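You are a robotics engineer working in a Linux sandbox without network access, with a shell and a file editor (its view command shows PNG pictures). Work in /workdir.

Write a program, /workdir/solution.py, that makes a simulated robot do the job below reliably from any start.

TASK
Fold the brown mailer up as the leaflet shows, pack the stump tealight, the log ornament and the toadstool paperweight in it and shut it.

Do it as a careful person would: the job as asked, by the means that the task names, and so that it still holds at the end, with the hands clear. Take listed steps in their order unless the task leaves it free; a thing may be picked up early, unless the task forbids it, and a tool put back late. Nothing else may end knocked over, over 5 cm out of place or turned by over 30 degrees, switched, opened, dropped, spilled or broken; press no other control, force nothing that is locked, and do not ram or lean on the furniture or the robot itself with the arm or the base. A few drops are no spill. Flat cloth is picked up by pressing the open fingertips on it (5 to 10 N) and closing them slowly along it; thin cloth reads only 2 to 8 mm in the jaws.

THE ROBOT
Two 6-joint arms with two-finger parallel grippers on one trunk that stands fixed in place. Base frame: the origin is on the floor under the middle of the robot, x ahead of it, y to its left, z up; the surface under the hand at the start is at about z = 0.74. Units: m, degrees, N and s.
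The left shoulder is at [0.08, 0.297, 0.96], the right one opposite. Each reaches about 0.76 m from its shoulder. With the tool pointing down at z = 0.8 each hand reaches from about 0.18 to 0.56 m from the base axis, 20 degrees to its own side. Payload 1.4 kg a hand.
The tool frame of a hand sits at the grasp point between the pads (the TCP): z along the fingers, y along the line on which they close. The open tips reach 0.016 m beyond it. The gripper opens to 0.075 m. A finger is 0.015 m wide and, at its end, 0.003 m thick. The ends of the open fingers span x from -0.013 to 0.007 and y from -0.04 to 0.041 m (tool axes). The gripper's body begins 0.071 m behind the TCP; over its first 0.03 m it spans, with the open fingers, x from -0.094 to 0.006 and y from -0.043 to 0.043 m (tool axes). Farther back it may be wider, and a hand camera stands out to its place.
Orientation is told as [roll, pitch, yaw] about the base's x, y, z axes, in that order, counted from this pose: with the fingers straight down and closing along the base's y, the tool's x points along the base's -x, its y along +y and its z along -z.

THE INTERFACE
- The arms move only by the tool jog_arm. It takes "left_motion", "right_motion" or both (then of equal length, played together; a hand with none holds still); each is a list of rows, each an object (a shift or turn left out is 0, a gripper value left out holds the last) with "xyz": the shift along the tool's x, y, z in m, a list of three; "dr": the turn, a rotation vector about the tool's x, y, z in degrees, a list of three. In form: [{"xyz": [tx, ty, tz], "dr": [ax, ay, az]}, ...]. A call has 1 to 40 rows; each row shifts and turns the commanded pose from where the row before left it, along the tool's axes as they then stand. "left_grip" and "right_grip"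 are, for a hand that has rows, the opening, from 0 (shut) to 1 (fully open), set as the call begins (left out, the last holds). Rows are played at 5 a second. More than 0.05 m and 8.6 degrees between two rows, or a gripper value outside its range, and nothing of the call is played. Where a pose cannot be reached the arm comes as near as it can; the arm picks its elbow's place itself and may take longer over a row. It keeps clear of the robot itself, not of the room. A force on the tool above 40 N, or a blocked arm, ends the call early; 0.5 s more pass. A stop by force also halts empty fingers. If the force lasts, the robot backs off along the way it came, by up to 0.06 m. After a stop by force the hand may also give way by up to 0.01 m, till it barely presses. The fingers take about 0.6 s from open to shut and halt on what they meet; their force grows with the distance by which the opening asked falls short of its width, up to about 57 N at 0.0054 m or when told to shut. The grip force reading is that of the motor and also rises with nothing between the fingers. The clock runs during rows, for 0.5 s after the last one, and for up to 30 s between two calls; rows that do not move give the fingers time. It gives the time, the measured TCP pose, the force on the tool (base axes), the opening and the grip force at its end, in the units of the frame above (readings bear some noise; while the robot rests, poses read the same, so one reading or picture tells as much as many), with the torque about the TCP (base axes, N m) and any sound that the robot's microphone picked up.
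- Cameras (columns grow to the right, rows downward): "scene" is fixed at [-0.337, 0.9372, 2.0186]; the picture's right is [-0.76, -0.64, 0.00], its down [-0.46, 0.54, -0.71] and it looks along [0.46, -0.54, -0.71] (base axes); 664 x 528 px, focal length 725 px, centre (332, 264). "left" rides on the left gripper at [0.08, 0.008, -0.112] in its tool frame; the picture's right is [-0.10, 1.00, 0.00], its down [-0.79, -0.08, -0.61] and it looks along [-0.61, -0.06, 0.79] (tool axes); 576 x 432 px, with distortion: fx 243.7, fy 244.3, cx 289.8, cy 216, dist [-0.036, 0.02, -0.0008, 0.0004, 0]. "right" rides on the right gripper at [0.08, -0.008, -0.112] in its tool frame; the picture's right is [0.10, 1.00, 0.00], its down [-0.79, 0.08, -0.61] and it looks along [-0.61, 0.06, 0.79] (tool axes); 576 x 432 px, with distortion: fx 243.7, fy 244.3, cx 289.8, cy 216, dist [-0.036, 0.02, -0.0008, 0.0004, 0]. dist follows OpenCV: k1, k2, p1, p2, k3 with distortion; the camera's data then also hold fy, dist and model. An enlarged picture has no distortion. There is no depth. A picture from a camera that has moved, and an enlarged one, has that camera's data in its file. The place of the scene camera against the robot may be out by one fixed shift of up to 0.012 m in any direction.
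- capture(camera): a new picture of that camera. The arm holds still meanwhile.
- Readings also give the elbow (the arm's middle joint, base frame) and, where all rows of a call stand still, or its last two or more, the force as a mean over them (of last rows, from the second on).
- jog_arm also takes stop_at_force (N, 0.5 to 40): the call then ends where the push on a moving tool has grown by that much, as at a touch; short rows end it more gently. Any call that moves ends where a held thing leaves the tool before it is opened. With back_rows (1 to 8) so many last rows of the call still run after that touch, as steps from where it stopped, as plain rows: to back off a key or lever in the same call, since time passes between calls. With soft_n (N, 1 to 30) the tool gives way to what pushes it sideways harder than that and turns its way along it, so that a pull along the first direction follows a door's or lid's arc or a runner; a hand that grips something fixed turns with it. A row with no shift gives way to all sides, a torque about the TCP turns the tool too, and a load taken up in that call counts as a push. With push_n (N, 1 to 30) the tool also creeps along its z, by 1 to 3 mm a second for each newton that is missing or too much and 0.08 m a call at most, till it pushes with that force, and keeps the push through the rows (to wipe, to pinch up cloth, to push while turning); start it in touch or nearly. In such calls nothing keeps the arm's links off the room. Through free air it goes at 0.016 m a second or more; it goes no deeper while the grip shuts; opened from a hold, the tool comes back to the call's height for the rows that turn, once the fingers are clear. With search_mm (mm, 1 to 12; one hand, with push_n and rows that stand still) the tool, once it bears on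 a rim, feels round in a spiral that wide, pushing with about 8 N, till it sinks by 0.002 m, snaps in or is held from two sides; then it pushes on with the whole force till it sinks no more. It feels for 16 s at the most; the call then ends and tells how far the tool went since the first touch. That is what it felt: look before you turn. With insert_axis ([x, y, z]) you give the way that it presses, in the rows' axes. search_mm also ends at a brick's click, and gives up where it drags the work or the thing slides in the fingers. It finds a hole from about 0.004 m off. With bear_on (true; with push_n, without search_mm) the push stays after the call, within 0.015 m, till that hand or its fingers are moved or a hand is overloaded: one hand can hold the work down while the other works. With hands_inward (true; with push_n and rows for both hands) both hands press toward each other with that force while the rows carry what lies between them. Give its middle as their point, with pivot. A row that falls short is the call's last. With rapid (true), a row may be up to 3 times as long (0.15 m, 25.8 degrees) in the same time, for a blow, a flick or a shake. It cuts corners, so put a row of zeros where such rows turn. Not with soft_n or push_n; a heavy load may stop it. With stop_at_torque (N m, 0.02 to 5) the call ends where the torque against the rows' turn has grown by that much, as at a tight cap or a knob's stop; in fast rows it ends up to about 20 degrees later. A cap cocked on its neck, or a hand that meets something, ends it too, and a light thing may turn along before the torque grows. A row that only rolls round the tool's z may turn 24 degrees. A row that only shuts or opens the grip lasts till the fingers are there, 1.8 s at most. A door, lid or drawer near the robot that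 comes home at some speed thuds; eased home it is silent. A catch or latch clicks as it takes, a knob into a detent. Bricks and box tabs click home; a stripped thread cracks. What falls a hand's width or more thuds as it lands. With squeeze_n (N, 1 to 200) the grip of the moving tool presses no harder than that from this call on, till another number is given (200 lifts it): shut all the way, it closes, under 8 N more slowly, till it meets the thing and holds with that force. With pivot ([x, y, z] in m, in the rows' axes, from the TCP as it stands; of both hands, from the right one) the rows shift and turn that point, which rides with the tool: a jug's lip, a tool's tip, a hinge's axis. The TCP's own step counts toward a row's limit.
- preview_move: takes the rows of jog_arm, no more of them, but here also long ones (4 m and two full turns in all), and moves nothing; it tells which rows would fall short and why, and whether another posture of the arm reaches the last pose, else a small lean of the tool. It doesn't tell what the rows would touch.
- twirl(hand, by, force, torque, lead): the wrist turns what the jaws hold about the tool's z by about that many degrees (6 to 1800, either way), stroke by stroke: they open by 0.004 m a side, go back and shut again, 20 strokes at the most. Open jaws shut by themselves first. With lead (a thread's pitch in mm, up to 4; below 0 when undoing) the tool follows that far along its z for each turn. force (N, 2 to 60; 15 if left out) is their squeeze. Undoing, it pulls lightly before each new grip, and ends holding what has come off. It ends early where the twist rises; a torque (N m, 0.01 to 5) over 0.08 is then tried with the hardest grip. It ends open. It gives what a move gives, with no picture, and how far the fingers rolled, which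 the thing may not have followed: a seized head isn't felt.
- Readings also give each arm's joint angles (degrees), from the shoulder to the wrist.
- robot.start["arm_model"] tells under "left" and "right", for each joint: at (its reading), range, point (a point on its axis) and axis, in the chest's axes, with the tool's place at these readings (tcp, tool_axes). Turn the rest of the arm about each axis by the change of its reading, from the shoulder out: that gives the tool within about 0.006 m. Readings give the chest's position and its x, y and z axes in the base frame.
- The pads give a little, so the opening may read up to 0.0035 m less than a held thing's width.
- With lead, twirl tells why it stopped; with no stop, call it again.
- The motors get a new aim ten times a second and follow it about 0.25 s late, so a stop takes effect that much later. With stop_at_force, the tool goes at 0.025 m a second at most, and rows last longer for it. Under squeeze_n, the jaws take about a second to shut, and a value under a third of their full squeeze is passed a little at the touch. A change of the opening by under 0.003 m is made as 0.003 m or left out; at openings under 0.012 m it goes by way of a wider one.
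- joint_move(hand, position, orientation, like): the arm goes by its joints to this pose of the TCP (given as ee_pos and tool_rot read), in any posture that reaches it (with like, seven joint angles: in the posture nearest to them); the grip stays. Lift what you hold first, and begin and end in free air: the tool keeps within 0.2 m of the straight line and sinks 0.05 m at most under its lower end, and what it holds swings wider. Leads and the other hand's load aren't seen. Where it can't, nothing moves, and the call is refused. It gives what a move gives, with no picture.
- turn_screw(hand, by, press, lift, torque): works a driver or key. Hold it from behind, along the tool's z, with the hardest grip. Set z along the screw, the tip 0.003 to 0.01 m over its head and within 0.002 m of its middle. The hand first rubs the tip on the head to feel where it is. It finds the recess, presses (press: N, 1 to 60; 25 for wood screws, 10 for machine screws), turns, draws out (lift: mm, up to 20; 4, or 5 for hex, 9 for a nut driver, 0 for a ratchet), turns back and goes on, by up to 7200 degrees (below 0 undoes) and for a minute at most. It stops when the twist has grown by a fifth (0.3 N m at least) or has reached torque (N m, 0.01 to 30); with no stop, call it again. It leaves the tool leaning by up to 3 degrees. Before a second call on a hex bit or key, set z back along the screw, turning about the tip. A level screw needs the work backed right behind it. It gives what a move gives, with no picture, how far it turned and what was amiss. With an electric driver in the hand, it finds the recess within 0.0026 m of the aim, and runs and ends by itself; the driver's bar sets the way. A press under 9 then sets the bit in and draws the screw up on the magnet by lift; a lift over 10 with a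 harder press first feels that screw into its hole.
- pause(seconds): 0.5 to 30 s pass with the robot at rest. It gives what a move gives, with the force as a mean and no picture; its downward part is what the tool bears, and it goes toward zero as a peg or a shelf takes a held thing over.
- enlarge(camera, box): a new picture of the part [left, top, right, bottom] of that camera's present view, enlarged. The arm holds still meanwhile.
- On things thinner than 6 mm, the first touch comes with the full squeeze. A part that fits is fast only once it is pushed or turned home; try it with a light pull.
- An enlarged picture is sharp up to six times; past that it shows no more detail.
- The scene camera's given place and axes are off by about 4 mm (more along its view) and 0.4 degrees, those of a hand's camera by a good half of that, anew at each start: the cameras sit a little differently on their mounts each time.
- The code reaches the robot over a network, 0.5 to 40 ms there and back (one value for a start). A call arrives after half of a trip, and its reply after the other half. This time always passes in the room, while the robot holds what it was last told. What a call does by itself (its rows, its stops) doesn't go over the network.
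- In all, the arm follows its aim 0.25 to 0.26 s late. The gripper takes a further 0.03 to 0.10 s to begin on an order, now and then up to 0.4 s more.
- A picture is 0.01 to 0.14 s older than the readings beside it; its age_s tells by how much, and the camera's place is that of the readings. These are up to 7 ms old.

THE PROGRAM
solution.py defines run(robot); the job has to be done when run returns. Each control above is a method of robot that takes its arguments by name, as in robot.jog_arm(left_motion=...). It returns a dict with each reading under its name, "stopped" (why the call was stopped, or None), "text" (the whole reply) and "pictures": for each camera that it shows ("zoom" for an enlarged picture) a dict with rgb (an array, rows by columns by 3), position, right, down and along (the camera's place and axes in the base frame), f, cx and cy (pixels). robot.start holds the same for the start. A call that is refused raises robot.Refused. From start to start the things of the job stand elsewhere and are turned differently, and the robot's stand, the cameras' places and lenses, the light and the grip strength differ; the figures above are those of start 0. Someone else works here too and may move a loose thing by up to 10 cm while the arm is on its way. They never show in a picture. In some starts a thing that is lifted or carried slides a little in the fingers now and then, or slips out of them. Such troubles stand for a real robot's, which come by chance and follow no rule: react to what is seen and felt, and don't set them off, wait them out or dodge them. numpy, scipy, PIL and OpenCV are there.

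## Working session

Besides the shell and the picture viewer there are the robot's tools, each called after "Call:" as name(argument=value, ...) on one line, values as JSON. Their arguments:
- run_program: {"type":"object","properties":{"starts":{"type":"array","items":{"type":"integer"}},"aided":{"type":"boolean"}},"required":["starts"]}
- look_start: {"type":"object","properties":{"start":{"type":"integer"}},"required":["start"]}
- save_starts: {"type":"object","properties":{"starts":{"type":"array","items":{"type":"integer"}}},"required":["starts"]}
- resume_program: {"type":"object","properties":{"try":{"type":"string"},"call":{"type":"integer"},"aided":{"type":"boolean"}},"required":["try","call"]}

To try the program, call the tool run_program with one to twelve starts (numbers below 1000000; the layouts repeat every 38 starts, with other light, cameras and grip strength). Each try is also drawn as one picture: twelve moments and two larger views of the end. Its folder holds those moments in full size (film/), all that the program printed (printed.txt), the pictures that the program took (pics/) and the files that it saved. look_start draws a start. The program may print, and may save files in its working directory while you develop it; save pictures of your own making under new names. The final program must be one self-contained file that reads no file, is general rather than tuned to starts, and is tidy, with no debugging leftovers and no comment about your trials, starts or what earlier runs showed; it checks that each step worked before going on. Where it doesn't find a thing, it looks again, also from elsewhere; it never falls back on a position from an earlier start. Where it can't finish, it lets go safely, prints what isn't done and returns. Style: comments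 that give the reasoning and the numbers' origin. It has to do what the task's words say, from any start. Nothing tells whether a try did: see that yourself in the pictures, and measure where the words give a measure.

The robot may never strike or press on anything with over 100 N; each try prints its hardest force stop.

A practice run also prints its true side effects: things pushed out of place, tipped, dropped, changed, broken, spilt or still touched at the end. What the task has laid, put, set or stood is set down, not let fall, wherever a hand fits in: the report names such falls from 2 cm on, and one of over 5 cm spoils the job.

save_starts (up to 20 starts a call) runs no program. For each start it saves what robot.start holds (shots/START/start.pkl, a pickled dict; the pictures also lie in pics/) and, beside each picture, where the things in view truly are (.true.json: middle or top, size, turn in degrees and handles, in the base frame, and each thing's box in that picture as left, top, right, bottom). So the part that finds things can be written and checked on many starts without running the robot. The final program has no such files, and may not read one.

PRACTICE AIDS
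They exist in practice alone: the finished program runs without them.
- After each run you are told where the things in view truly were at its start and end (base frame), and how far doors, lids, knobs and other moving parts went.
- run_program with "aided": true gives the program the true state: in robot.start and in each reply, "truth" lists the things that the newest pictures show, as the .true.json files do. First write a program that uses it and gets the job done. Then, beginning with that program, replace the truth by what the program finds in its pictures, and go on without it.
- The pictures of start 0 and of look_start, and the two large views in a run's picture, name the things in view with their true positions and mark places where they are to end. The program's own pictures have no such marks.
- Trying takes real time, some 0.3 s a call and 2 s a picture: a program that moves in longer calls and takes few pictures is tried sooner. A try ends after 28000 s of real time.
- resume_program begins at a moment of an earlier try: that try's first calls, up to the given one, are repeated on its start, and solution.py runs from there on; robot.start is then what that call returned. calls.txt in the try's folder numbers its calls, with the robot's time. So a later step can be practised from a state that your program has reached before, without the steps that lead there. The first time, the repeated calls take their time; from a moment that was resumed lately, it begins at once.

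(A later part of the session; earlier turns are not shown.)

Call:
resume_program(try="021_start22", call=49, aided=true)

```text
start 22: the program ran to its end; ended at 84 s after 22 calls; force stops 0; side effects: mailer is still touched; picture: runs/026_start22/film.png
truly, at the start (base frame, m): brown mailer middle [0.407, 0.004, 0.741], turned -101.0 degrees; stump tealight middle [0.324, 0.222, 0.75], turned 47.0 degrees; brown mailer inside top [0.411, 0.003, 0.743], turned -101.0 degrees; log ornament middle [0.447, 0.277, 0.75], turned -112.0 degrees; toadstool paperweight middle [0.598, -0.297, 0.75], turned -25.0 degrees; brown mailer left front ear middle [0.348, 0.131, 0.741], turned to -0.0 degrees (shut 90.0, open 0.0); brown mailer right front ear middle [0.304, -0.092, 0.741], turned to -0.0 degrees (shut 90.0, open 0.0); brown mailer front wall middle [0.325, 0.02, 0.741], turned to 0.0 degrees (shut 90.0, open 0.0); brown mailer left outer wall middle [0.43, 0.125, 0.741], turned to -0.0 degrees (shut 90.0, open 0.0); brown mailer left wall top middle [0.437, 0.157, 0.741], turned to 0.0 degrees (shut 90.0, open 0.0); brown mailer left inner wall middle [0.443, 0.189, 0.741], turned to 0.0 degrees (shut 90.0, open 0.0); brown mailer right outer wall middle [0.383, -0.117, 0.741], turned to -0.0 degrees (shut 90.0, open 0.0); brown mailer right wall top middle [0.377, -0.149, 0.741], turned to 0.0 degrees (shut 90.0, open 0.0); brown mailer right inner wall middle [0.371, -0.181, 0.741], turned to 0.0 degrees (shut 90.0, open 0.0); brown mailer left back ear middle [0.509, 0.1, 0.741], turned to 0.0 degrees (shut 90.0, open 0.0); brown mailer right back ear middle [0.466, -0.123, 0.741], turned to 0.0 degrees (shut 90.0, open 0.0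)
truly, at the end (base frame, m): brown mailer middle [0.371, 0.031, 0.741], turned -176.0 degrees; stump tealight middle [0.324, 0.222, 0.75], turned 47.0 degrees; brown mailer inside top [0.371, 0.027, 0.743], turned -176.0 degrees; log ornament middle [0.447, 0.277, 0.75], turned -112.0 degrees; toadstool paperweight middle [0.598, -0.297, 0.75], turned -25.0 degrees; brown mailer back wall middle [0.376, -0.052, 0.741], turned to 0.0 degrees (shut 90.0, open 0.0); brown mailer front wall middle [0.366, 0.114, 0.742], turned to 0.0 degrees (shut 90.0, open 0.0); brown mailer right outer wall middle [0.248, 0.023, 0.741], turned to -0.5 degrees (shut 90.0, open 0.0); brown mailer right back ear middle [0.263, -0.058, 0.741], turned to 0.0 degrees (shut 90.0, open 0.0); brown mailer right front ear middle [0.252, 0.106, 0.742], turned to 0.1 degrees (shut 90.0, open 0.0); brown mailer right wall top middle [0.215, 0.021, 0.741], turned to 0.0 degrees (shut 90.0, open 0.0); brown mailer left outer wall middle [0.494, 0.039, 0.742], turned to 0.0 degrees (shut 90.0, open 0.0); brown mailer lid middle [0.381, -0.134, 0.742], turned to -0.0 degrees (shut 90.0, open 0.0); brown mailer left back ear middle [0.489, -0.043, 0.742], turned to 0.1 degrees (shut 90.0, open 0.0); brown mailer left front ear middle [0.479, 0.121, 0.742], turned to 0.1 degrees (shut 90.0, open 0.0); brown mailer right inner wall middle [0.183, 0.019, 0.741], turned to 0.0 degrees (shut 90.0, open 0.0)
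truly, parts that move: brown mailer left front ear turns from 90 (shut) to 0 (open) degrees: -0 at the start, -0 to 0.1 on the way, 0.1 at the end; brown mailer right front ear turns from 90 (shut) to 0 (open) degrees: -0 at the start, -0 to 0.1 on the way, 0.1 at the end; brown mailer front wall turns from 90 (shut) to 0 (open) degrees: 0 at the start, 0 to 12.9 on the way, 0 at the end; brown mailer left outer wall turns from 90 (shut) to 0 (open) degrees: -0 at the start, -0 to -0 on the way, 0 at the end; brown mailer left wall top turns from 90 (shut) to 0 (open) degrees: 0 at the start, 0 to 0 on the way, 0 at the end; brown mailer left inner wall turns from 90 (shut) to 0 (open) degrees: 0 at the start, 0 to 0 on the way, 0 at the end; brown mailer right outer wall turns from 90 (shut) to 0 (open) degrees: -0 at the start, -0.5 to -0 on the way, -0.5 at the end; brown mailer right wall top turns from 90 (shut) to 0 (open) degrees: 0 at the start, 0 to 0 on the way, 0 at the end
```

```bash
cd /workdir && ./L 026 .
```

```text
== /workdir/runs/026_start22
61s anchor:51 R (-87,58,-59)>(-26,14,2) F(-1,-5,-25) w60 |  (371,31,-176,0)
-- 18 12
    0 [109.9   3.5] (0,9,-1) 0.0 (371,31,-176,0)
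    3 [109.4   6.2] (2,8,-3) 2.3 (371,31,-176,0)
    7 [109.2   9.7] (-2,11,-2) 5.8 (371,31,-176,0)
    11 [108.6  12.9] (-4,11,0) 9.3 (371,31,-176,0)
    15 [107.7  16.8] (-1,11,-2) 12.6 (371,31,-176,0)
    20 [60.5 38.8] (1,-1,-1) 0.0 (371,31,-176,0)
rest 0.0
-- 18 16
    0 [108.5   4. ] (2,12,-1) 0.0 (371,31,-176,0)
    3 [108.4   4.8] (-2,14,-3) 0.6 (371,31,-176,0)
    7 [108.2   9.8] (0,13,-3) 5.5 (371,31,-176,0)
    11 [107.9  12.8] (-4,12,-1) 8.7 (371,31,-176,0)
    15 [107.   17.1] (-1,14,-1) 12.9 (371,31,-176,0)
    20 [51.4 44.4] (2,0,-1) 0.0 (371,31,-176,0)
rest 0.0
```

```bash
cd /workdir && ls && wc -l src/*.py dev/*.py
```

```text
L
__pycache__
build.sh
col.py
dev
fit0.py
fit1.py
fit2.py
fit3.py
fits.pkl
geo.py
model.py
mont.py
pics
rect.py
resume.sh
runs
sheet.py
shots
solution.py
src
start0
t_find.py
t_probe.py
t_stiff.py
t_table.py
v
  209 src/a_geom.py
  120 src/b_belief.py
  213 src/c_vision.py
  170 src/d_motion.py
  102 src/e_job.py
   25 dev/e1.py
   17 dev/e2.py
   19 dev/e3.py
   43 dev/e4.py
   20 dev/e5.py
   30 dev/kin.py
   80 dev/lib0.py
   57 dev/mailer.py
   74 dev/x0.py
   48 dev/x1.py
   20 dev/x2.py
   26 dev/x3.py
   27 dev/x4.py
 1300 total
```

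```bash
cd /workdir && cat src/a_geom.py src/b_belief.py
```

```text
import cv2
import numpy as np
from scipy.ndimage import gaussian_filter1d, map_coordinates

# Lengths are in mm and angles in degrees everywhere but at the robot's interface.

# ------------------------------------------------------------------ rotations

UP = np.array([0., 0., 1.])
DOWNWARD = np.diag([-1., 1., -1.])      # the tool's axes at roll = pitch = yaw = 0


def turn(vector):
    """Rotation matrix of a rotation vector."""
    return cv2.Rodrigues(np.radians(np.asarray(vector, float)))[0]


def turn_vector(R):
    return np.degrees(cv2.Rodrigues(np.ascontiguousarray(R))[0][:, 0])


def rx(angle):
    return turn((angle, 0, 0))


def ry(angle):
    return turn((0, angle, 0))


def rz(angle):
    return turn((0, 0, angle))


def cos(angle):
    return np.cos(np.radians(angle))


def sin(angle):
    return np.sin(np.radians(angle))


def wrap(angle):
    return (angle + 180) % 360 - 180


def unit(v):
    return v / np.linalg.norm(v, axis=-1, keepdims=True)


def cross(a, b):
    """np.cross for single vectors, without its overhead."""
    return np.array([a[1] * b[2] - a[2] * b[1], a[2] * b[0] - a[0] * b[2], a[0] * b[1] - a[1] * b[0]])


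def attitude(yaw, lean=0, roll=0):
    """Tool axes. The fingers' fins point toward yaw and the camera sits opposite; lean
    swings the tips toward yaw, roll swings them toward yaw + 90."""
    return rz(yaw) @ rx(roll) @ ry(-lean) @ DOWNWARD


def blend(a, b, share):
    """The pose that lies this share of the way from a to b."""
    return a[0] + share * (b[0] - a[0]), a[1] @ turn(share * turn_vector(a[1].T @ b[1]))


# ------------------------------------------------------------------- the arms

HANDS = ('left', 'right')
SIDE = {'left': 1, 'right': -1}
# Link sizes and joint ranges are those of robot.start["arm_model"], the ranges less 2 degrees.
# The elbow is also kept bent: near full stretch it cannot follow its command.
WRIST = np.array([-44., 0., -166.3])    # where the last two axes meet, in the tool frame
UPPER_ARM, FOREARM, WRIST_LINK = 264., 252.3, 74.
JOINT_RANGE = np.array([[-145, 145], [-88, 118], [25, 175], [-88, 88], [-88, 88], [-118, 118]])


def joints(hand, p, R):
    """Angles, points and axes of the six joints for a tool pose; None if it is out of reach."""
    wrist = p + R @ WRIST
    foot = np.array([60., 300. * SIDE[hand], 960.])
    swing = np.arctan2(wrist[1] - foot[1], wrist[0] - foot[0])
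    out = np.array([np.cos(swing), np.sin(swing), 0.])
    across = np.array([-out[1], out[0], 0.])
    z = R[:, 2]
    link_pitch = np.arctan2(z @ out, z[2]) % (2 * np.pi)
    link = np.sin(link_pitch) * out + np.cos(link_pitch) * UP
    fifth = cross(link, across)
    shoulder, fourth = foot + 20 * out, wrist - WRIST_LINK * link
    span = fourth - shoulder
    length = np.linalg.norm(span)
    cosine = (UPPER_ARM ** 2 + length ** 2 - FOREARM ** 2) / (2 * UPPER_ARM * length)
    if abs(cosine) > 1:
        return None
    upper_pitch = np.arctan2(span @ out, span[2]) - np.arccos(cosine)
    elbow = shoulder + UPPER_ARM * (np.sin(upper_pitch) * out + np.cos(upper_pitch) * UP)
    fore = fourth - elbow
    fore_pitch = np.arctan2(fore @ out, fore[2]) % (2 * np.pi) + np.radians(13.76)   # the forearm's crank
    spin = np.arctan2(-R[:, 0] @ cross(z, fifth), -R[:, 0] @ fifth)
    angles = np.degrees([swing, upper_pitch, fore_pitch - upper_pitch, link_pitch - fore_pitch,
                         np.arcsin(np.clip(z @ across, -1, 1)), spin])
    return (angles, np.array([foot, shoulder, elbow, fourth, wrist, wrist]),
            np.array([UP, across, across, across, fifth, z]))


def joint_margin(hand, p, R):
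    """Degrees left to the nearest joint limit."""
    solution = joints(hand, p, R)
    if solution is None:
        return -99.
    return np.minimum(solution[0] - JOINT_RANGE[:, 0], JOINT_RANGE[:, 1] - solution[0]).min()


def block(x0, x1, y0, y1, z0, z1):
    return np.array([[x, y, z] for x in (x0, x1) for y in (y0, y1) for z in (z0, z1)], float)


def fingers(opening):
    """The fingers and their carrier as convex pieces in the tool frame."""
    def cut(side, z, x0, x1, thickness):
        return [[x, side * (opening / 2 + y), z] for x in (x0, x1) for y in (0, thickness)]
    pieces = [block(-94, 6, -43, 43, -92, -68)]
    for s in (1, -1):
        pieces.append(np.array(cut(s, 16, -7, 5, 2.5) + cut(s, -10, -28, 6, 7) + cut(s, -42, -58, 6, 19), float))
        pieces.append(np.array(cut(s, -42, -58, 6, 19) + cut(s, -58, -96, 6, 19) + cut(s, -68, -96, 6, 19), float))
    return pieces


# ----------------------------------------------------------------- the mailer

# The blank, measured on enlarged pictures of it lying flat. Its frame has the origin on the
# table under the middle of the base, u along the base's length and v toward the lid.
TABLE = 740.
CARD = 3.


def cut_blank():
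    """name: (parent panel, a point of the crease, its axis, outline), parents first."""
    def symmetric(half):
        return half + [(-u, v) for u, v in half][::-1]
    ear = [(89.8, 56.5), (137, 56.5), (141, 60.5), (141, 95.5), (116, 110.5), (89.8, 110.5)]
    wing = [(82.2, 116), (90, 116), (98, 119.5), (106, 125), (119, 139), (133, 160), (133, 194), (82.2, 211)]
    outer = [(93.3, -55.3), (152.3, -55.3), (152.3, 55.3), (93.3, 55.3)]
    top = [(152.3, -52), (159, -51.5), (159, 51.5), (152.3, 52)]
    inner = [(159, -51.5), (217.5, -48.8), (217.5, 48.8), (159, 51.5)]
    tuck = [(78, 218), (78, 249), (76.3, 257.4), (71.6, 264.6), (64.4, 269.3), (56, 271)]
    front = [(3.5, -103.5), (8, -107), (10, -113), (91.3, -113), (91.3, -54)]
    panels = {'base': (None, (0, 0), (0, 0), symmetric([(93.3, -54), (93.3, 54)])),
              'front': ('base', (0, -54), (-1, 0), symmetric(front)),
              'back': ('base', (0, 54), (1, 0), symmetric([(91.3, 54), (91.3, 113)])),
              'lid': ('back', (0, 113), (1, 0), symmetric([(82.5, 113), (82.5, 218)])),
              'tuck': ('lid', (0, 218), (1, 0), symmetric(tuck))}
    for end, s in (('+', 1), ('-', -1)):
        for name, parent, crease, outline, flip in (
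                ('front ear', 'front', 89.8, ear, -1), ('back ear', 'back', 89.8, ear, 1),
                ('wing', 'lid', 82.2, wing, 1), ('outer', 'base', 93.3, outer, 1),
                ('top', 'outer' + end, 152.3, top, 1), ('inner', 'top' + end, 159, inner, 1)):
            panels[name + end] = (parent, (s * crease, 0), (0, -s), [(s * u, flip * v) for u, v in outline][::s * flip])
    return {name: (parent, np.array([*point, 0.]), np.array([*axis, 0.]), np.array(outline, float))
            for name, (parent, point, axis, outline) in panels.items()}


PANELS = cut_blank()
CREASES = list(PANELS)[1:]
SLOTS = [np.array([(u - 2.2, v - 11), (u - 2.2, v + 11), (u + 2.2, v + 11), (u + 2.2, v - 11)])
         for u in (-87.3, 87.3) for v in (-28.5, 28.5)]


def fold(angles):
    """Per panel the (R, t) that carries a point of the flat blank's mid-plane into the mailer's frame."""
    placed = {'base': (np.eye(3), UP * CARD / 2)}
    for name in CREASES:
        parent, point, axis, _ = PANELS[name]
        (R, t), Q = placed[parent], turn(axis * angles.get(name, 0))
        placed[name] = R @ Q, R @ (point - Q @ point) + t
    return placed


def within(outline, points):
    a, b = outline[None], np.roll(outline, -1, 0)[None]
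    x, y = points[:, :1], points[:, 1:2]
    with np.errstate(divide='ignore', invalid='ignore'):
        left_of = x < a[..., 0] + (y - a[..., 1]) * (b[..., 0] - a[..., 0]) / (b[..., 1] - a[..., 1])
    return (((a[..., 1] > y) != (b[..., 1] > y)) & left_of).sum(1) % 2 == 1


def rim(outline, step=4.):
    """Points along an anticlockwise outline, and the outward normal at each."""
    points, normals = [], []
    for a, b in zip(outline, np.roll(outline, -1, 0)):
        count = max(1, round(np.linalg.norm(b - a) / step))
        points += [a + (b - a) * (i + .5) / count for i in range(count)]
        normals += [unit(b - a) @ [[0, -1], [1, 0]]] * count
    return np.array(points), np.array(normals)


def cut_edges():
    """Per panel, points on its cut edges with their outward normals."""
    edges = {}
    for name, (*_, outline) in PANELS.items():
        points, normals = rim(outline)
        cut = ~np.any([within(other[3], points + .6 * normals) for other in PANELS.values()], 0)
        if name.startswith('inner'):        # the tabs stand out of this edge
            cut &= ~((abs(points[:, 0]) > 217) & (abs(abs(points[:, 1]) - 29) < 12))
        parts = [(points[cut], normals[cut])] + [rim(slot) for slot in SLOTS if name == 'base']
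        edges[name] = tuple(np.pad(np.concatenate(part), ((0, 0), (0, 1))) for part in zip(*parts))
    return edges


EDGES = cut_edges()


# ------------------------------------------------- what is known of the errors

def tool_reading(reply, hand):
    roll, pitch, yaw = reply[hand + '_tool_rot']
    return np.array(reply[hand + '_ee_pos']) * 1000, rz(yaw) @ ry(pitch) @ rx(roll) @ DOWNWARD


def hinge_twist(point, axis):
    """(w, v) such that a point X moves by w x X + v for each degree about this axis."""
    return np.radians(np.r_[axis, cross(point, axis)])


class Belief:
    """A Gaussian over the arms' and cameras' errors, the mailer's place and its crease angles.

    The hands lie several degrees off their readings, mostly through offsets of the joints and
    flex under the arm's weight. Every picture of the mailer, whose shape is known, measures that."""

    def __init__(self):
        terms = [('scene', 0, [5, 5, 7, .5, .5, .5]),           # shift and turn, as the cameras are specified
                 ('jitter', 0, [1] * 6),                        # what is left over, anew for each picture
                 ('mailer', 0, [300, 300, 180]),
                 ('creases', 0, [.2] * len(CREASES))]
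        for hand in HANDS:
            terms += [(hand + ' offset', 0, [3] * 6),
                      (hand + ' flex', [0, .05, 0, .55, .75, 2], [.01, .1, .1, .3, .3, 1]),     # degrees per N m
                      (hand + ' foot', [0, 0, 0, 0, -.6, 0], [9, 7, 5, .4, .4, .01]),
                      (hand + ' mount', 0, [1.5, 1.5, 2.5, .2, .2, .2])]
        self.at, means, spreads = {}, [], []
        for name, mean, spread in terms:
            self.at[name] = slice(len(means), len(means) + len(spread))
            means += list(np.broadcast_to(mean, len(spread)))
            spreads += spread
        self.x, self.P = np.array(means, float), np.diag(np.square(spreads))

    def index(self, crease):
        return self.at['creases'].start + CREASES.index(crease)

    def reset(self, where, mean, spread):
        """Forget these terms and start them anew."""
        where = np.atleast_1d(np.arange(len(self.x))[where])
        self.P[where, :] = self.P[:, where] = 0
        self.x[where], self.P[where, where] = mean, np.square(spread)

    def loosen(self, where, spread):
        where = np.atleast_1d(np.arange(len(self.x))[where])
        self.P[where, where] += np.square(spread)

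    def angles(self, x=None):
        return dict(zip(CREASES, (self.x if x is None else x)[self.at['creases']]))

    def frame(self, x=None):
        """The mailer's (R, t) in the base frame."""
        cx, cy, yaw = (self.x if x is None else x)[self.at['mailer']]
        return rz(yaw), np.array([cx, cy, TABLE])

    def arm_error(self, hand, p, R, x):
        """The rigid motion (Q, t) from the read to the true hand, and its twists by the terms."""
        twists = np.zeros((len(x), 6))
        solution = joints(hand, p, R)
        if solution is None:
            return np.eye(3), np.zeros(3), twists
        _, points, axes = solution
        # The links' weights in N, where they act, and the last joint that carries each.
        weights = ((14.4, points[1:3].mean(0), 1), (9.6, points[2:4].mean(0), 2), (4.6, points[3:5].mean(0), 3),
                   (3.9, points[4], 4), (7.4, p + R @ [-40, 0, -100], 5))
        foot = x[self.at[hand + ' foot']]
        Q = turn(foot[3:])
        t = points[0] - Q @ points[0] + foot[:3]
        twists[self.at[hand + ' foot']] = np.r_[np.eye(6)[3:], [hinge_twist(points[0], a) for a in np.eye(3)]]
        for j, (offset, flex) in enumerate(zip(x[self.at[hand + ' offset']], x[self.at[hand + ' flex']])):
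            torque = sum(-w * cross(c - points[j], UP) @ axes[j] for w, c, last in weights if last >= j) / 1000
            twist = hinge_twist(Q @ points[j] + t, Q @ axes[j])
            twists[self.at[hand + ' offset'].start + j] = twist
            twists[self.at[hand + ' flex'].start + j] = twist * torque
            step = turn(axes[j] * (offset + flex * torque))
            Q, t = Q @ step, t + Q @ (points[j] - step @ points[j])
        return Q, t, twists

    def true_pose(self, hand, p, R):
        Q, t, _ = self.arm_error(hand, p, R, self.x)
        return Q @ p + t, Q @ R

    def read_pose(self, hand, p, R):
        """The reading at which the hand truly has this pose."""
        guess = p, R
        for _ in range(4):
            Q, t, _ = self.arm_error(hand, *guess, self.x)
            guess = Q.T @ (p - t), Q.T @ R
        return guess

    def camera(self, view, x):
        """The true place and axes of a view's camera, and their twists by the terms."""
        if view.name == 'scene':
            Q, t, twists = np.eye(3), np.zeros(3), np.zeros((len(x), 6))
        else:
            Q, t, twists = self.arm_error(view.name, *view.tool, x)
        c, R = Q @ view.position + t, Q @ view.axes
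        for term in ('scene' if view.name == 'scene' else view.name + ' mount', 'jitter'):
            error = x[self.at[term]]
            c, R = c + R @ error[:3], R @ turn(error[3:])
            twists[self.at[term]] = np.r_[np.c_[np.zeros((3, 3)), R.T], [hinge_twist(c, a) for a in R.T]]
        return c, R, twists

    def panels(self, x):
        """Per panel its (R, t) in the base frame and its twists by the terms."""
        M, origin = self.frame(x)
        twists = np.zeros((len(x), 6))
        twists[self.at['mailer']] = [*np.eye(6)[3:5], hinge_twist(origin, UP)]
        placed = {}
        for name, (R, t) in fold(self.angles(x)).items():
            R, t = M @ R, M @ t + origin
            parent, point, axis, _ = PANELS[name]
            if parent:
                twists = placed[parent][2].copy()
                twists[self.index(name)] = hinge_twist(R @ point + t, R @ axis)
            placed[name] = R, t, twists
        return placed
```

```bash
cd /workdir && cat src/d_motion.py src/e_job.py
```

```text
# ---------------------------------------------------------------------- motion

class Failed(Exception):
    """A step that could not be done."""


# Degrees by which each joint gives way to 1 N m, servo and structure together.
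GIVE = np.array([.7, .75, .7, 4.3, 4.5, 5.5])
# Points of the hand in the tool frame. The tips touch a surface about 2 mm before their nominal 16.
TIP = np.array([0., 0., 18.])


def pressing(hand, pose, point, force):
    """The command under which the soft arm stands at pose while this point of the tool exerts force."""
    p, R = pose
    solution = joints(hand, p, R)
    if solution is None:
        return pose
    contact = p + R @ point
    for give, pivot, axis in list(zip(GIVE, *solution[1:]))[::-1]:
        Q = turn(axis * give * (axis @ cross(contact - pivot, force)) / 1000)
        p, R = pivot + Q @ (p - pivot), Q @ R
    return p, R


class Rig:
    """The robot, commanded in true poses."""

    def __init__(self, robot):
        self.robot, self.reply = robot, robot.start
        self.belief = Belief()
        self.scene0 = robot.start.get('pictures', {}).get('scene')
        self.rng = np.random.default_rng(0)
        self.command = {hand: tool_reading(self.reply, hand) for hand in HANDS}    # the robot keeps this between calls
        self.goal = {hand: self.pose(hand) for hand in HANDS}
        self.trim = {hand: np.zeros(3) for hand in HANDS}

    def pose(self, hand):
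        return self.belief.true_pose(hand, *tool_reading(self.reply, hand))

    def force(self, hand):
        return np.array(self.reply.get(hand + '_mean force', self.reply[hand + '_contact_force']))

    def opening(self, hand):
        return self.reply[hand + '_width'] * 1000

    def move(self, paths, step=40, swing=8, grip=None, rest=0, **options):
        """Take the hands through their lists of poses, in step with each other. step and swing are the
        mm and degrees of a row, which lasts 0.2 s; grip gives openings in mm. False if it was stopped."""
        grip = grip or {}
        hands = [hand for hand in HANDS if hand in paths or hand in grip]
        dense = {hand: [self.goal[hand]] for hand in hands}
        for k in range(max([len(path) for path in paths.values()], default=0)):
            legs = {hand: (dense[hand][-1], paths[hand][k] if k < len(paths.get(hand, ())) else dense[hand][-1])
                    for hand in hands}
            count = max(max(np.linalg.norm(b[0] - a[0]) / step, np.linalg.norm(turn_vector(a[1].T @ b[1])) / swing)
                        for a, b in legs.values())
            count = max(1, int(np.ceil(count - .01)))
            for hand, (a, b) in legs.items():
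                dense[hand] += [blend(a, b, (i + 1) / count) for i in range(count)]
        rows = {}
        for hand in hands:
            rows[hand] = self.rows(hand, dense[hand], hand in paths) + [{'xyz': [0, 0, 0]}] * rest
            rows[hand] = rows[hand] or [{'xyz': [0, 0, 0]}]
        for first in range(0, len(rows[hands[0]]), 40):
            call = {hand + '_motion': rows[hand][first:first + 40] for hand in hands}
            call.update({hand + '_grip': width / 75 for hand, width in grip.items()})
            self.reply = self.robot.jog_arm(**call, **options)
            if self.reply['stopped'] or 'out of reach' in self.reply['text']:
                for hand in hands:
                    self.resync(hand)
                return False
        return True

    def rows(self, hand, poses, moving):
        """Rows through the poses after the first. What the belief has changed since the last call,
        and with it the reading that belongs to the first pose, is spread over them."""
        if not moving:
            return [{'xyz': [0, 0, 0]}] * (len(poses) - 1)
        readings = [self.belief.read_pose(hand, p + self.trim[hand], R) for p, R in poses]
        p, R = self.command[hand]
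        shift, twist = p - readings[0][0], turn_vector(R @ readings[0][1].T)
        rows = []
        for k, (q, Q) in enumerate(readings[1:], 1):
            left = max(0, 1 - k / min(len(poses) - 1, 6))
            q, Q = q + left * shift, turn(left * twist) @ Q
            move, spin = R.T @ (q - p), turn_vector(R.T @ Q)
            # A row may not exceed 50 mm or 8.6 degrees; what is cut off goes into the next.
            move, spin = move * min(1, 49 / (np.linalg.norm(move) + 1e-9)), spin * min(1, 8.55 / (np.linalg.norm(spin) + 1e-9))
            rows.append({'xyz': (move / 1000).tolist(), 'dr': spin.tolist()})
            p, R = p + R @ move, R @ turn(spin)
        self.command[hand], self.goal[hand] = (p, R), poses[-1]
        return rows

    def resync(self, hand):
        """After a stop, or a row that fell short, the robot's commanded pose is where the hand stands."""
        self.command[hand], self.goal[hand] = tool_reading(self.reply, hand), self.pose(hand)
        self.trim[hand] = np.zeros(3)

    def settle(self, hands, tolerance=1.):
        """Joint friction leaves a hand up to 4 mm off; in free air, aim that much farther."""
        for _ in range(3):
            miss = {hand: self.goal[hand][0] - self.pose(hand)[0] for hand in hands}
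            off = [hand for hand in hands if np.linalg.norm(miss[hand]) > tolerance]
            if not off:
                return
            self.move({hand: [(self.goal[hand][0], self.goal[hand][1])] for hand in off})
            for hand in off:
                self.trim[hand] = (self.trim[hand] + self.goal[hand][0] - self.pose(hand)[0]).clip(-6, 6)
            self.move({hand: [self.goal[hand]] for hand in off})

    def look(self, camera, box=None):
        if box is None:
            picture = self.robot.capture(camera=camera)['pictures'][camera]
        else:
            picture = self.robot.enlarge(camera=camera, box=box)['pictures']['zoom']
        return View(camera, picture, self.reply)

    def scene_box(self, centre, radius):
        """The part of the scene picture that holds a ball around centre."""
        view = View('scene', self.scene0, self.reply)
        c, R, _ = self.belief.camera(view, self.belief.x)
        local = (centre - c) @ R
        half = np.minimum(view.focal[0] * radius / local[2] * np.array([view.width / view.height, 1]), view.centre)
        middle = np.clip(view.pixels(local), half, 2 * view.centre - half)
        return [int(k) for k in (*(middle - half), *(middle + half))]

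    def observe(self, view, jitter=1., need=.45):
        """Update the belief from a view, if that bears out enough of the outline. Returns that share."""
        belief = self.belief
        belief.reset(belief.at['jitter'], 0, jitter * np.array([.3, .3, .3, .07, .07, .07]) * (.2 if view.name == 'scene' else 1))
        x = lock_on(belief, view, belief.x.copy(), self.rng)
        fit = fit_outline(belief, view, x, (10, 7, 5, 4, 3, 3))
        if fit is None:
            return 0
        x, P, outline, support = fit
        share = np.mean(support > .2)
        self.last_fit = outline, support, belief.x.copy(), x
        if share >= need:
            belief.x, belief.P = x, P
        return share

    def place(self, point, R=None):
        """A point, or a pose, of the mailer's frame in the base frame."""
        M, origin = self.belief.frame()
        point = M @ np.asarray(point, float) + origin
        return point if R is None else (point, M @ R)

    def bench(self):
        """The mailer's frame, turned by quarters to lie nearest to the base frame."""
        M, origin = self.belief.frame()
        return M @ rz(-90 * round(self.belief.x[self.belief.at['mailer']][2] / 90)), origin

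    def at(self, hand, ahead, out, z, yaw=0, lean=0, roll=0, tip=TIP, force=None):
        """A pose at the mailer, told alike for both hands: ahead is away from the robot and out toward
        the hand's own side. yaw turns the fins inward, roll swings the tips inward. tip is the point of
        the tool that goes to the place, its y outward; force (ahead, out, up) is what it exerts there."""
        W, origin = self.bench()
        mirror = np.array([1, SIDE[hand], 1])
        R = W @ attitude(-SIDE[hand] * yaw, lean, -SIDE[hand] * roll)
        pose = origin + W @ (mirror * (ahead, out, z)) - R @ (mirror * tip), R
        return pose if force is None else pressing(hand, pose, mirror * tip, W @ (mirror * force))

    def spot(self, hand, tip=TIP):
        """Where a point of the tool is, as (ahead, out, z)."""
        (W, origin), (p, R) = self.bench(), self.pose(hand)
        mirror = np.array([1, SIDE[hand], 1])
        return mirror * (W.T @ (p + R @ (mirror * tip) - origin))


# --------------------------------------------------------------------- the job

PAD = np.array([0, 12.5, 17.5])
OTHER = {'left': 'right', 'right': 'left'}


def lifted(pose, height):
    return pose[0] + height * UP, pose[1]


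class Job(Rig):
    edge = 200.
    lane = 0

    def stand_by(self, *hands, height=170, out=230):
        """Up, then aside, with the camera on the mailer."""
        self.move({hand: [lifted(self.goal[hand], max(0, TABLE + 110 - self.goal[hand][0][2])),
                          self.at(hand, -30, out, height, 60, 0, 0)] for hand in hands})

    # ---------------------------------------------------------- moving the blank

    def route(self, start, target):
        """Places (x, y, yaw) from start to target, 20 mm or 6 degrees apart."""
        count = int(max(np.linalg.norm(target[:2] - start[:2]) / 20, abs(target[2] - start[2]) / 6)) + 1
        return np.linspace(start, target, count + 1)

    def drag_paths(self, route):
        """For each hand the path of a spot on the card, such that both can follow the route farthest."""
        spots = np.array([(u, v, CARD) for u in (-60, 0, 60) for v in (-85, 0, 85, 165, 240)]
                         + [(s * u, v, CARD) for s in (1, -1) for u, v in ((122, 0), (188, 0), (112, 82), (112, -82))], float)
        paths = np.array([[rz(yaw) @ spot + (x, y, TABLE) for x, y, yaw in route] for spot in spots])
        room = {hand: np.array([[min(joint_margin(hand, *self.dragging(hand, p)), p[0] - max(self.edge + 25, 240)) for p in path]
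                                for path in paths]) for hand in HANDS}
        best = (0, None)
        for i, left in enumerate(paths):
            for j, right in enumerate(paths):
                slack = np.min([room['left'][i], room['right'][j], left[:, 1] - right[:, 1] - 70], 0)
                count = np.argmin(np.r_[slack > 5, False])
                apart = np.linalg.norm(spots[i] - spots[j])
                if count and apart > 160:
                    score = count + min(slack[:count].min(), 30) / 60 + min(apart, 280) / 600
                    if score > best[0]:
                        best = score, {'left': left[:count], 'right': right[:count]}
        return best[1]

    @staticmethod
    def dragging(hand, point, force=np.zeros(3)):
        R = attitude(0, 15, -25 * SIDE[hand])
        return pressing(hand, (point - R @ TIP, R), TIP, force)

    def slide_blank(self, target):
        """Pressed fingertips grip the card better than the table does, so it follows them."""
        belief = self.belief
        for _ in range(5):
            place = belief.x[belief.at['mailer']]
            if np.linalg.norm(target[:2] - place[:2]) < 15 and abs(target[2] - place[2]) < 5:
                return
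            route = self.route(place, target)
            paths = self.drag_paths(route)

            def both(index, heights, load=0):
                return {hand: [self.dragging(hand, path[index] + z * UP, -load * UP) for z in heights] for hand, path in paths.items()}
            self.move(both(0, (70, 14)), grip={hand: 0 for hand in HANDS})
            self.move(both(0, (2,)), step=6)
            self.move(both(0, (2,), 3), step=6)
            self.move({hand: [self.dragging(hand, p, 3 * (.6 * unit(p - before) - UP)) for before, p in zip(path, path[1:])]
                       for hand, path in paths.items()}, step=20, rest=1)
            self.move(both(-1, (8, 90)))
            belief.reset(belief.at['mailer'], route[len(paths['left']) - 1], [15, 15, 8])
            self.stand_by(*HANDS)
            self.observe(self.look('scene', self.scene_box(self.place((0, 70, 0)), 230)))
            for hand in HANDS:
                self.observe(self.look(hand))

    # ------------------------------------------------------------------ folding

    def anchor(self, hand, out, opening=60, lean=30, ahead=0, load=15, push=0):
        """Press two open fingertips on the card, the hand leaning away from the other one."""
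        self.move({hand: [self.at(hand, ahead, out, 90, 90, lean), self.at(hand, ahead, out, 14, 90, lean)]}, grip={hand: opening})
        self.move({hand: [self.at(hand, ahead, out, 3, 90, lean), self.at(hand, ahead, out, 5, 90, lean, force=(0, -push, -load))]}, step=7, swing=3)

    def unanchor(self, hand, out, lean=30, ahead=0):
        self.move({hand: [self.at(hand, ahead, out, 12, 90, lean), self.at(hand, ahead, out + 25, 90, 90, lean)]})

    def pad(self, hand, out, z, roll, force=None):
        """The pose that puts the inner corner of the outer fingertip, open by 25 mm, at (out, z)."""
        return self.at(hand, self.lane, out, z, 0, 0, roll, PAD, force and (0, *force))

    def pick_edge(self, hand, edge, length):
        """Raise a flap that lies flat. The rubber pad is pushed against its cut edge and takes it up by friction."""
        self.move({hand: [self.pad(hand, edge + 20, 60, 20), self.pad(hand, edge + 7, 12, 20)]}, grip={hand: 25})
        self.move({hand: [self.pad(hand, edge + 7, 1, 20, (0, -2))]}, step=5)
        self.move({hand: [self.pad(hand, edge, 1, 20, (-push, -down)) for push, down in ((3, 4), (6, 4), (7, 3), (7, 2), (7, 1))]}, step=8)
        self.move({hand: [self.pad(hand, edge - length * (1 - cos(a)), 1 + length * sin(a), 20 + .5 * a, (-push, 0))
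                          for a, push in ((0, 7), (2, 7), (4, 7), (7, 7), (11, 6), (16, 6), (22, 5), (28, 4), (35, 4))]}, step=10)

    def on_panel(self, hand, crease, angle, radius, roll, force=0):
        """The pad's corner on the outer face of a panel that stands at angle on the crease."""
        return self.pad(hand, crease + radius * cos(angle) + 1.5 * sin(angle), 1.5 + radius * sin(angle) - 1.5 * cos(angle),
                        roll, (-force * sin(angle), force * cos(angle)))
```

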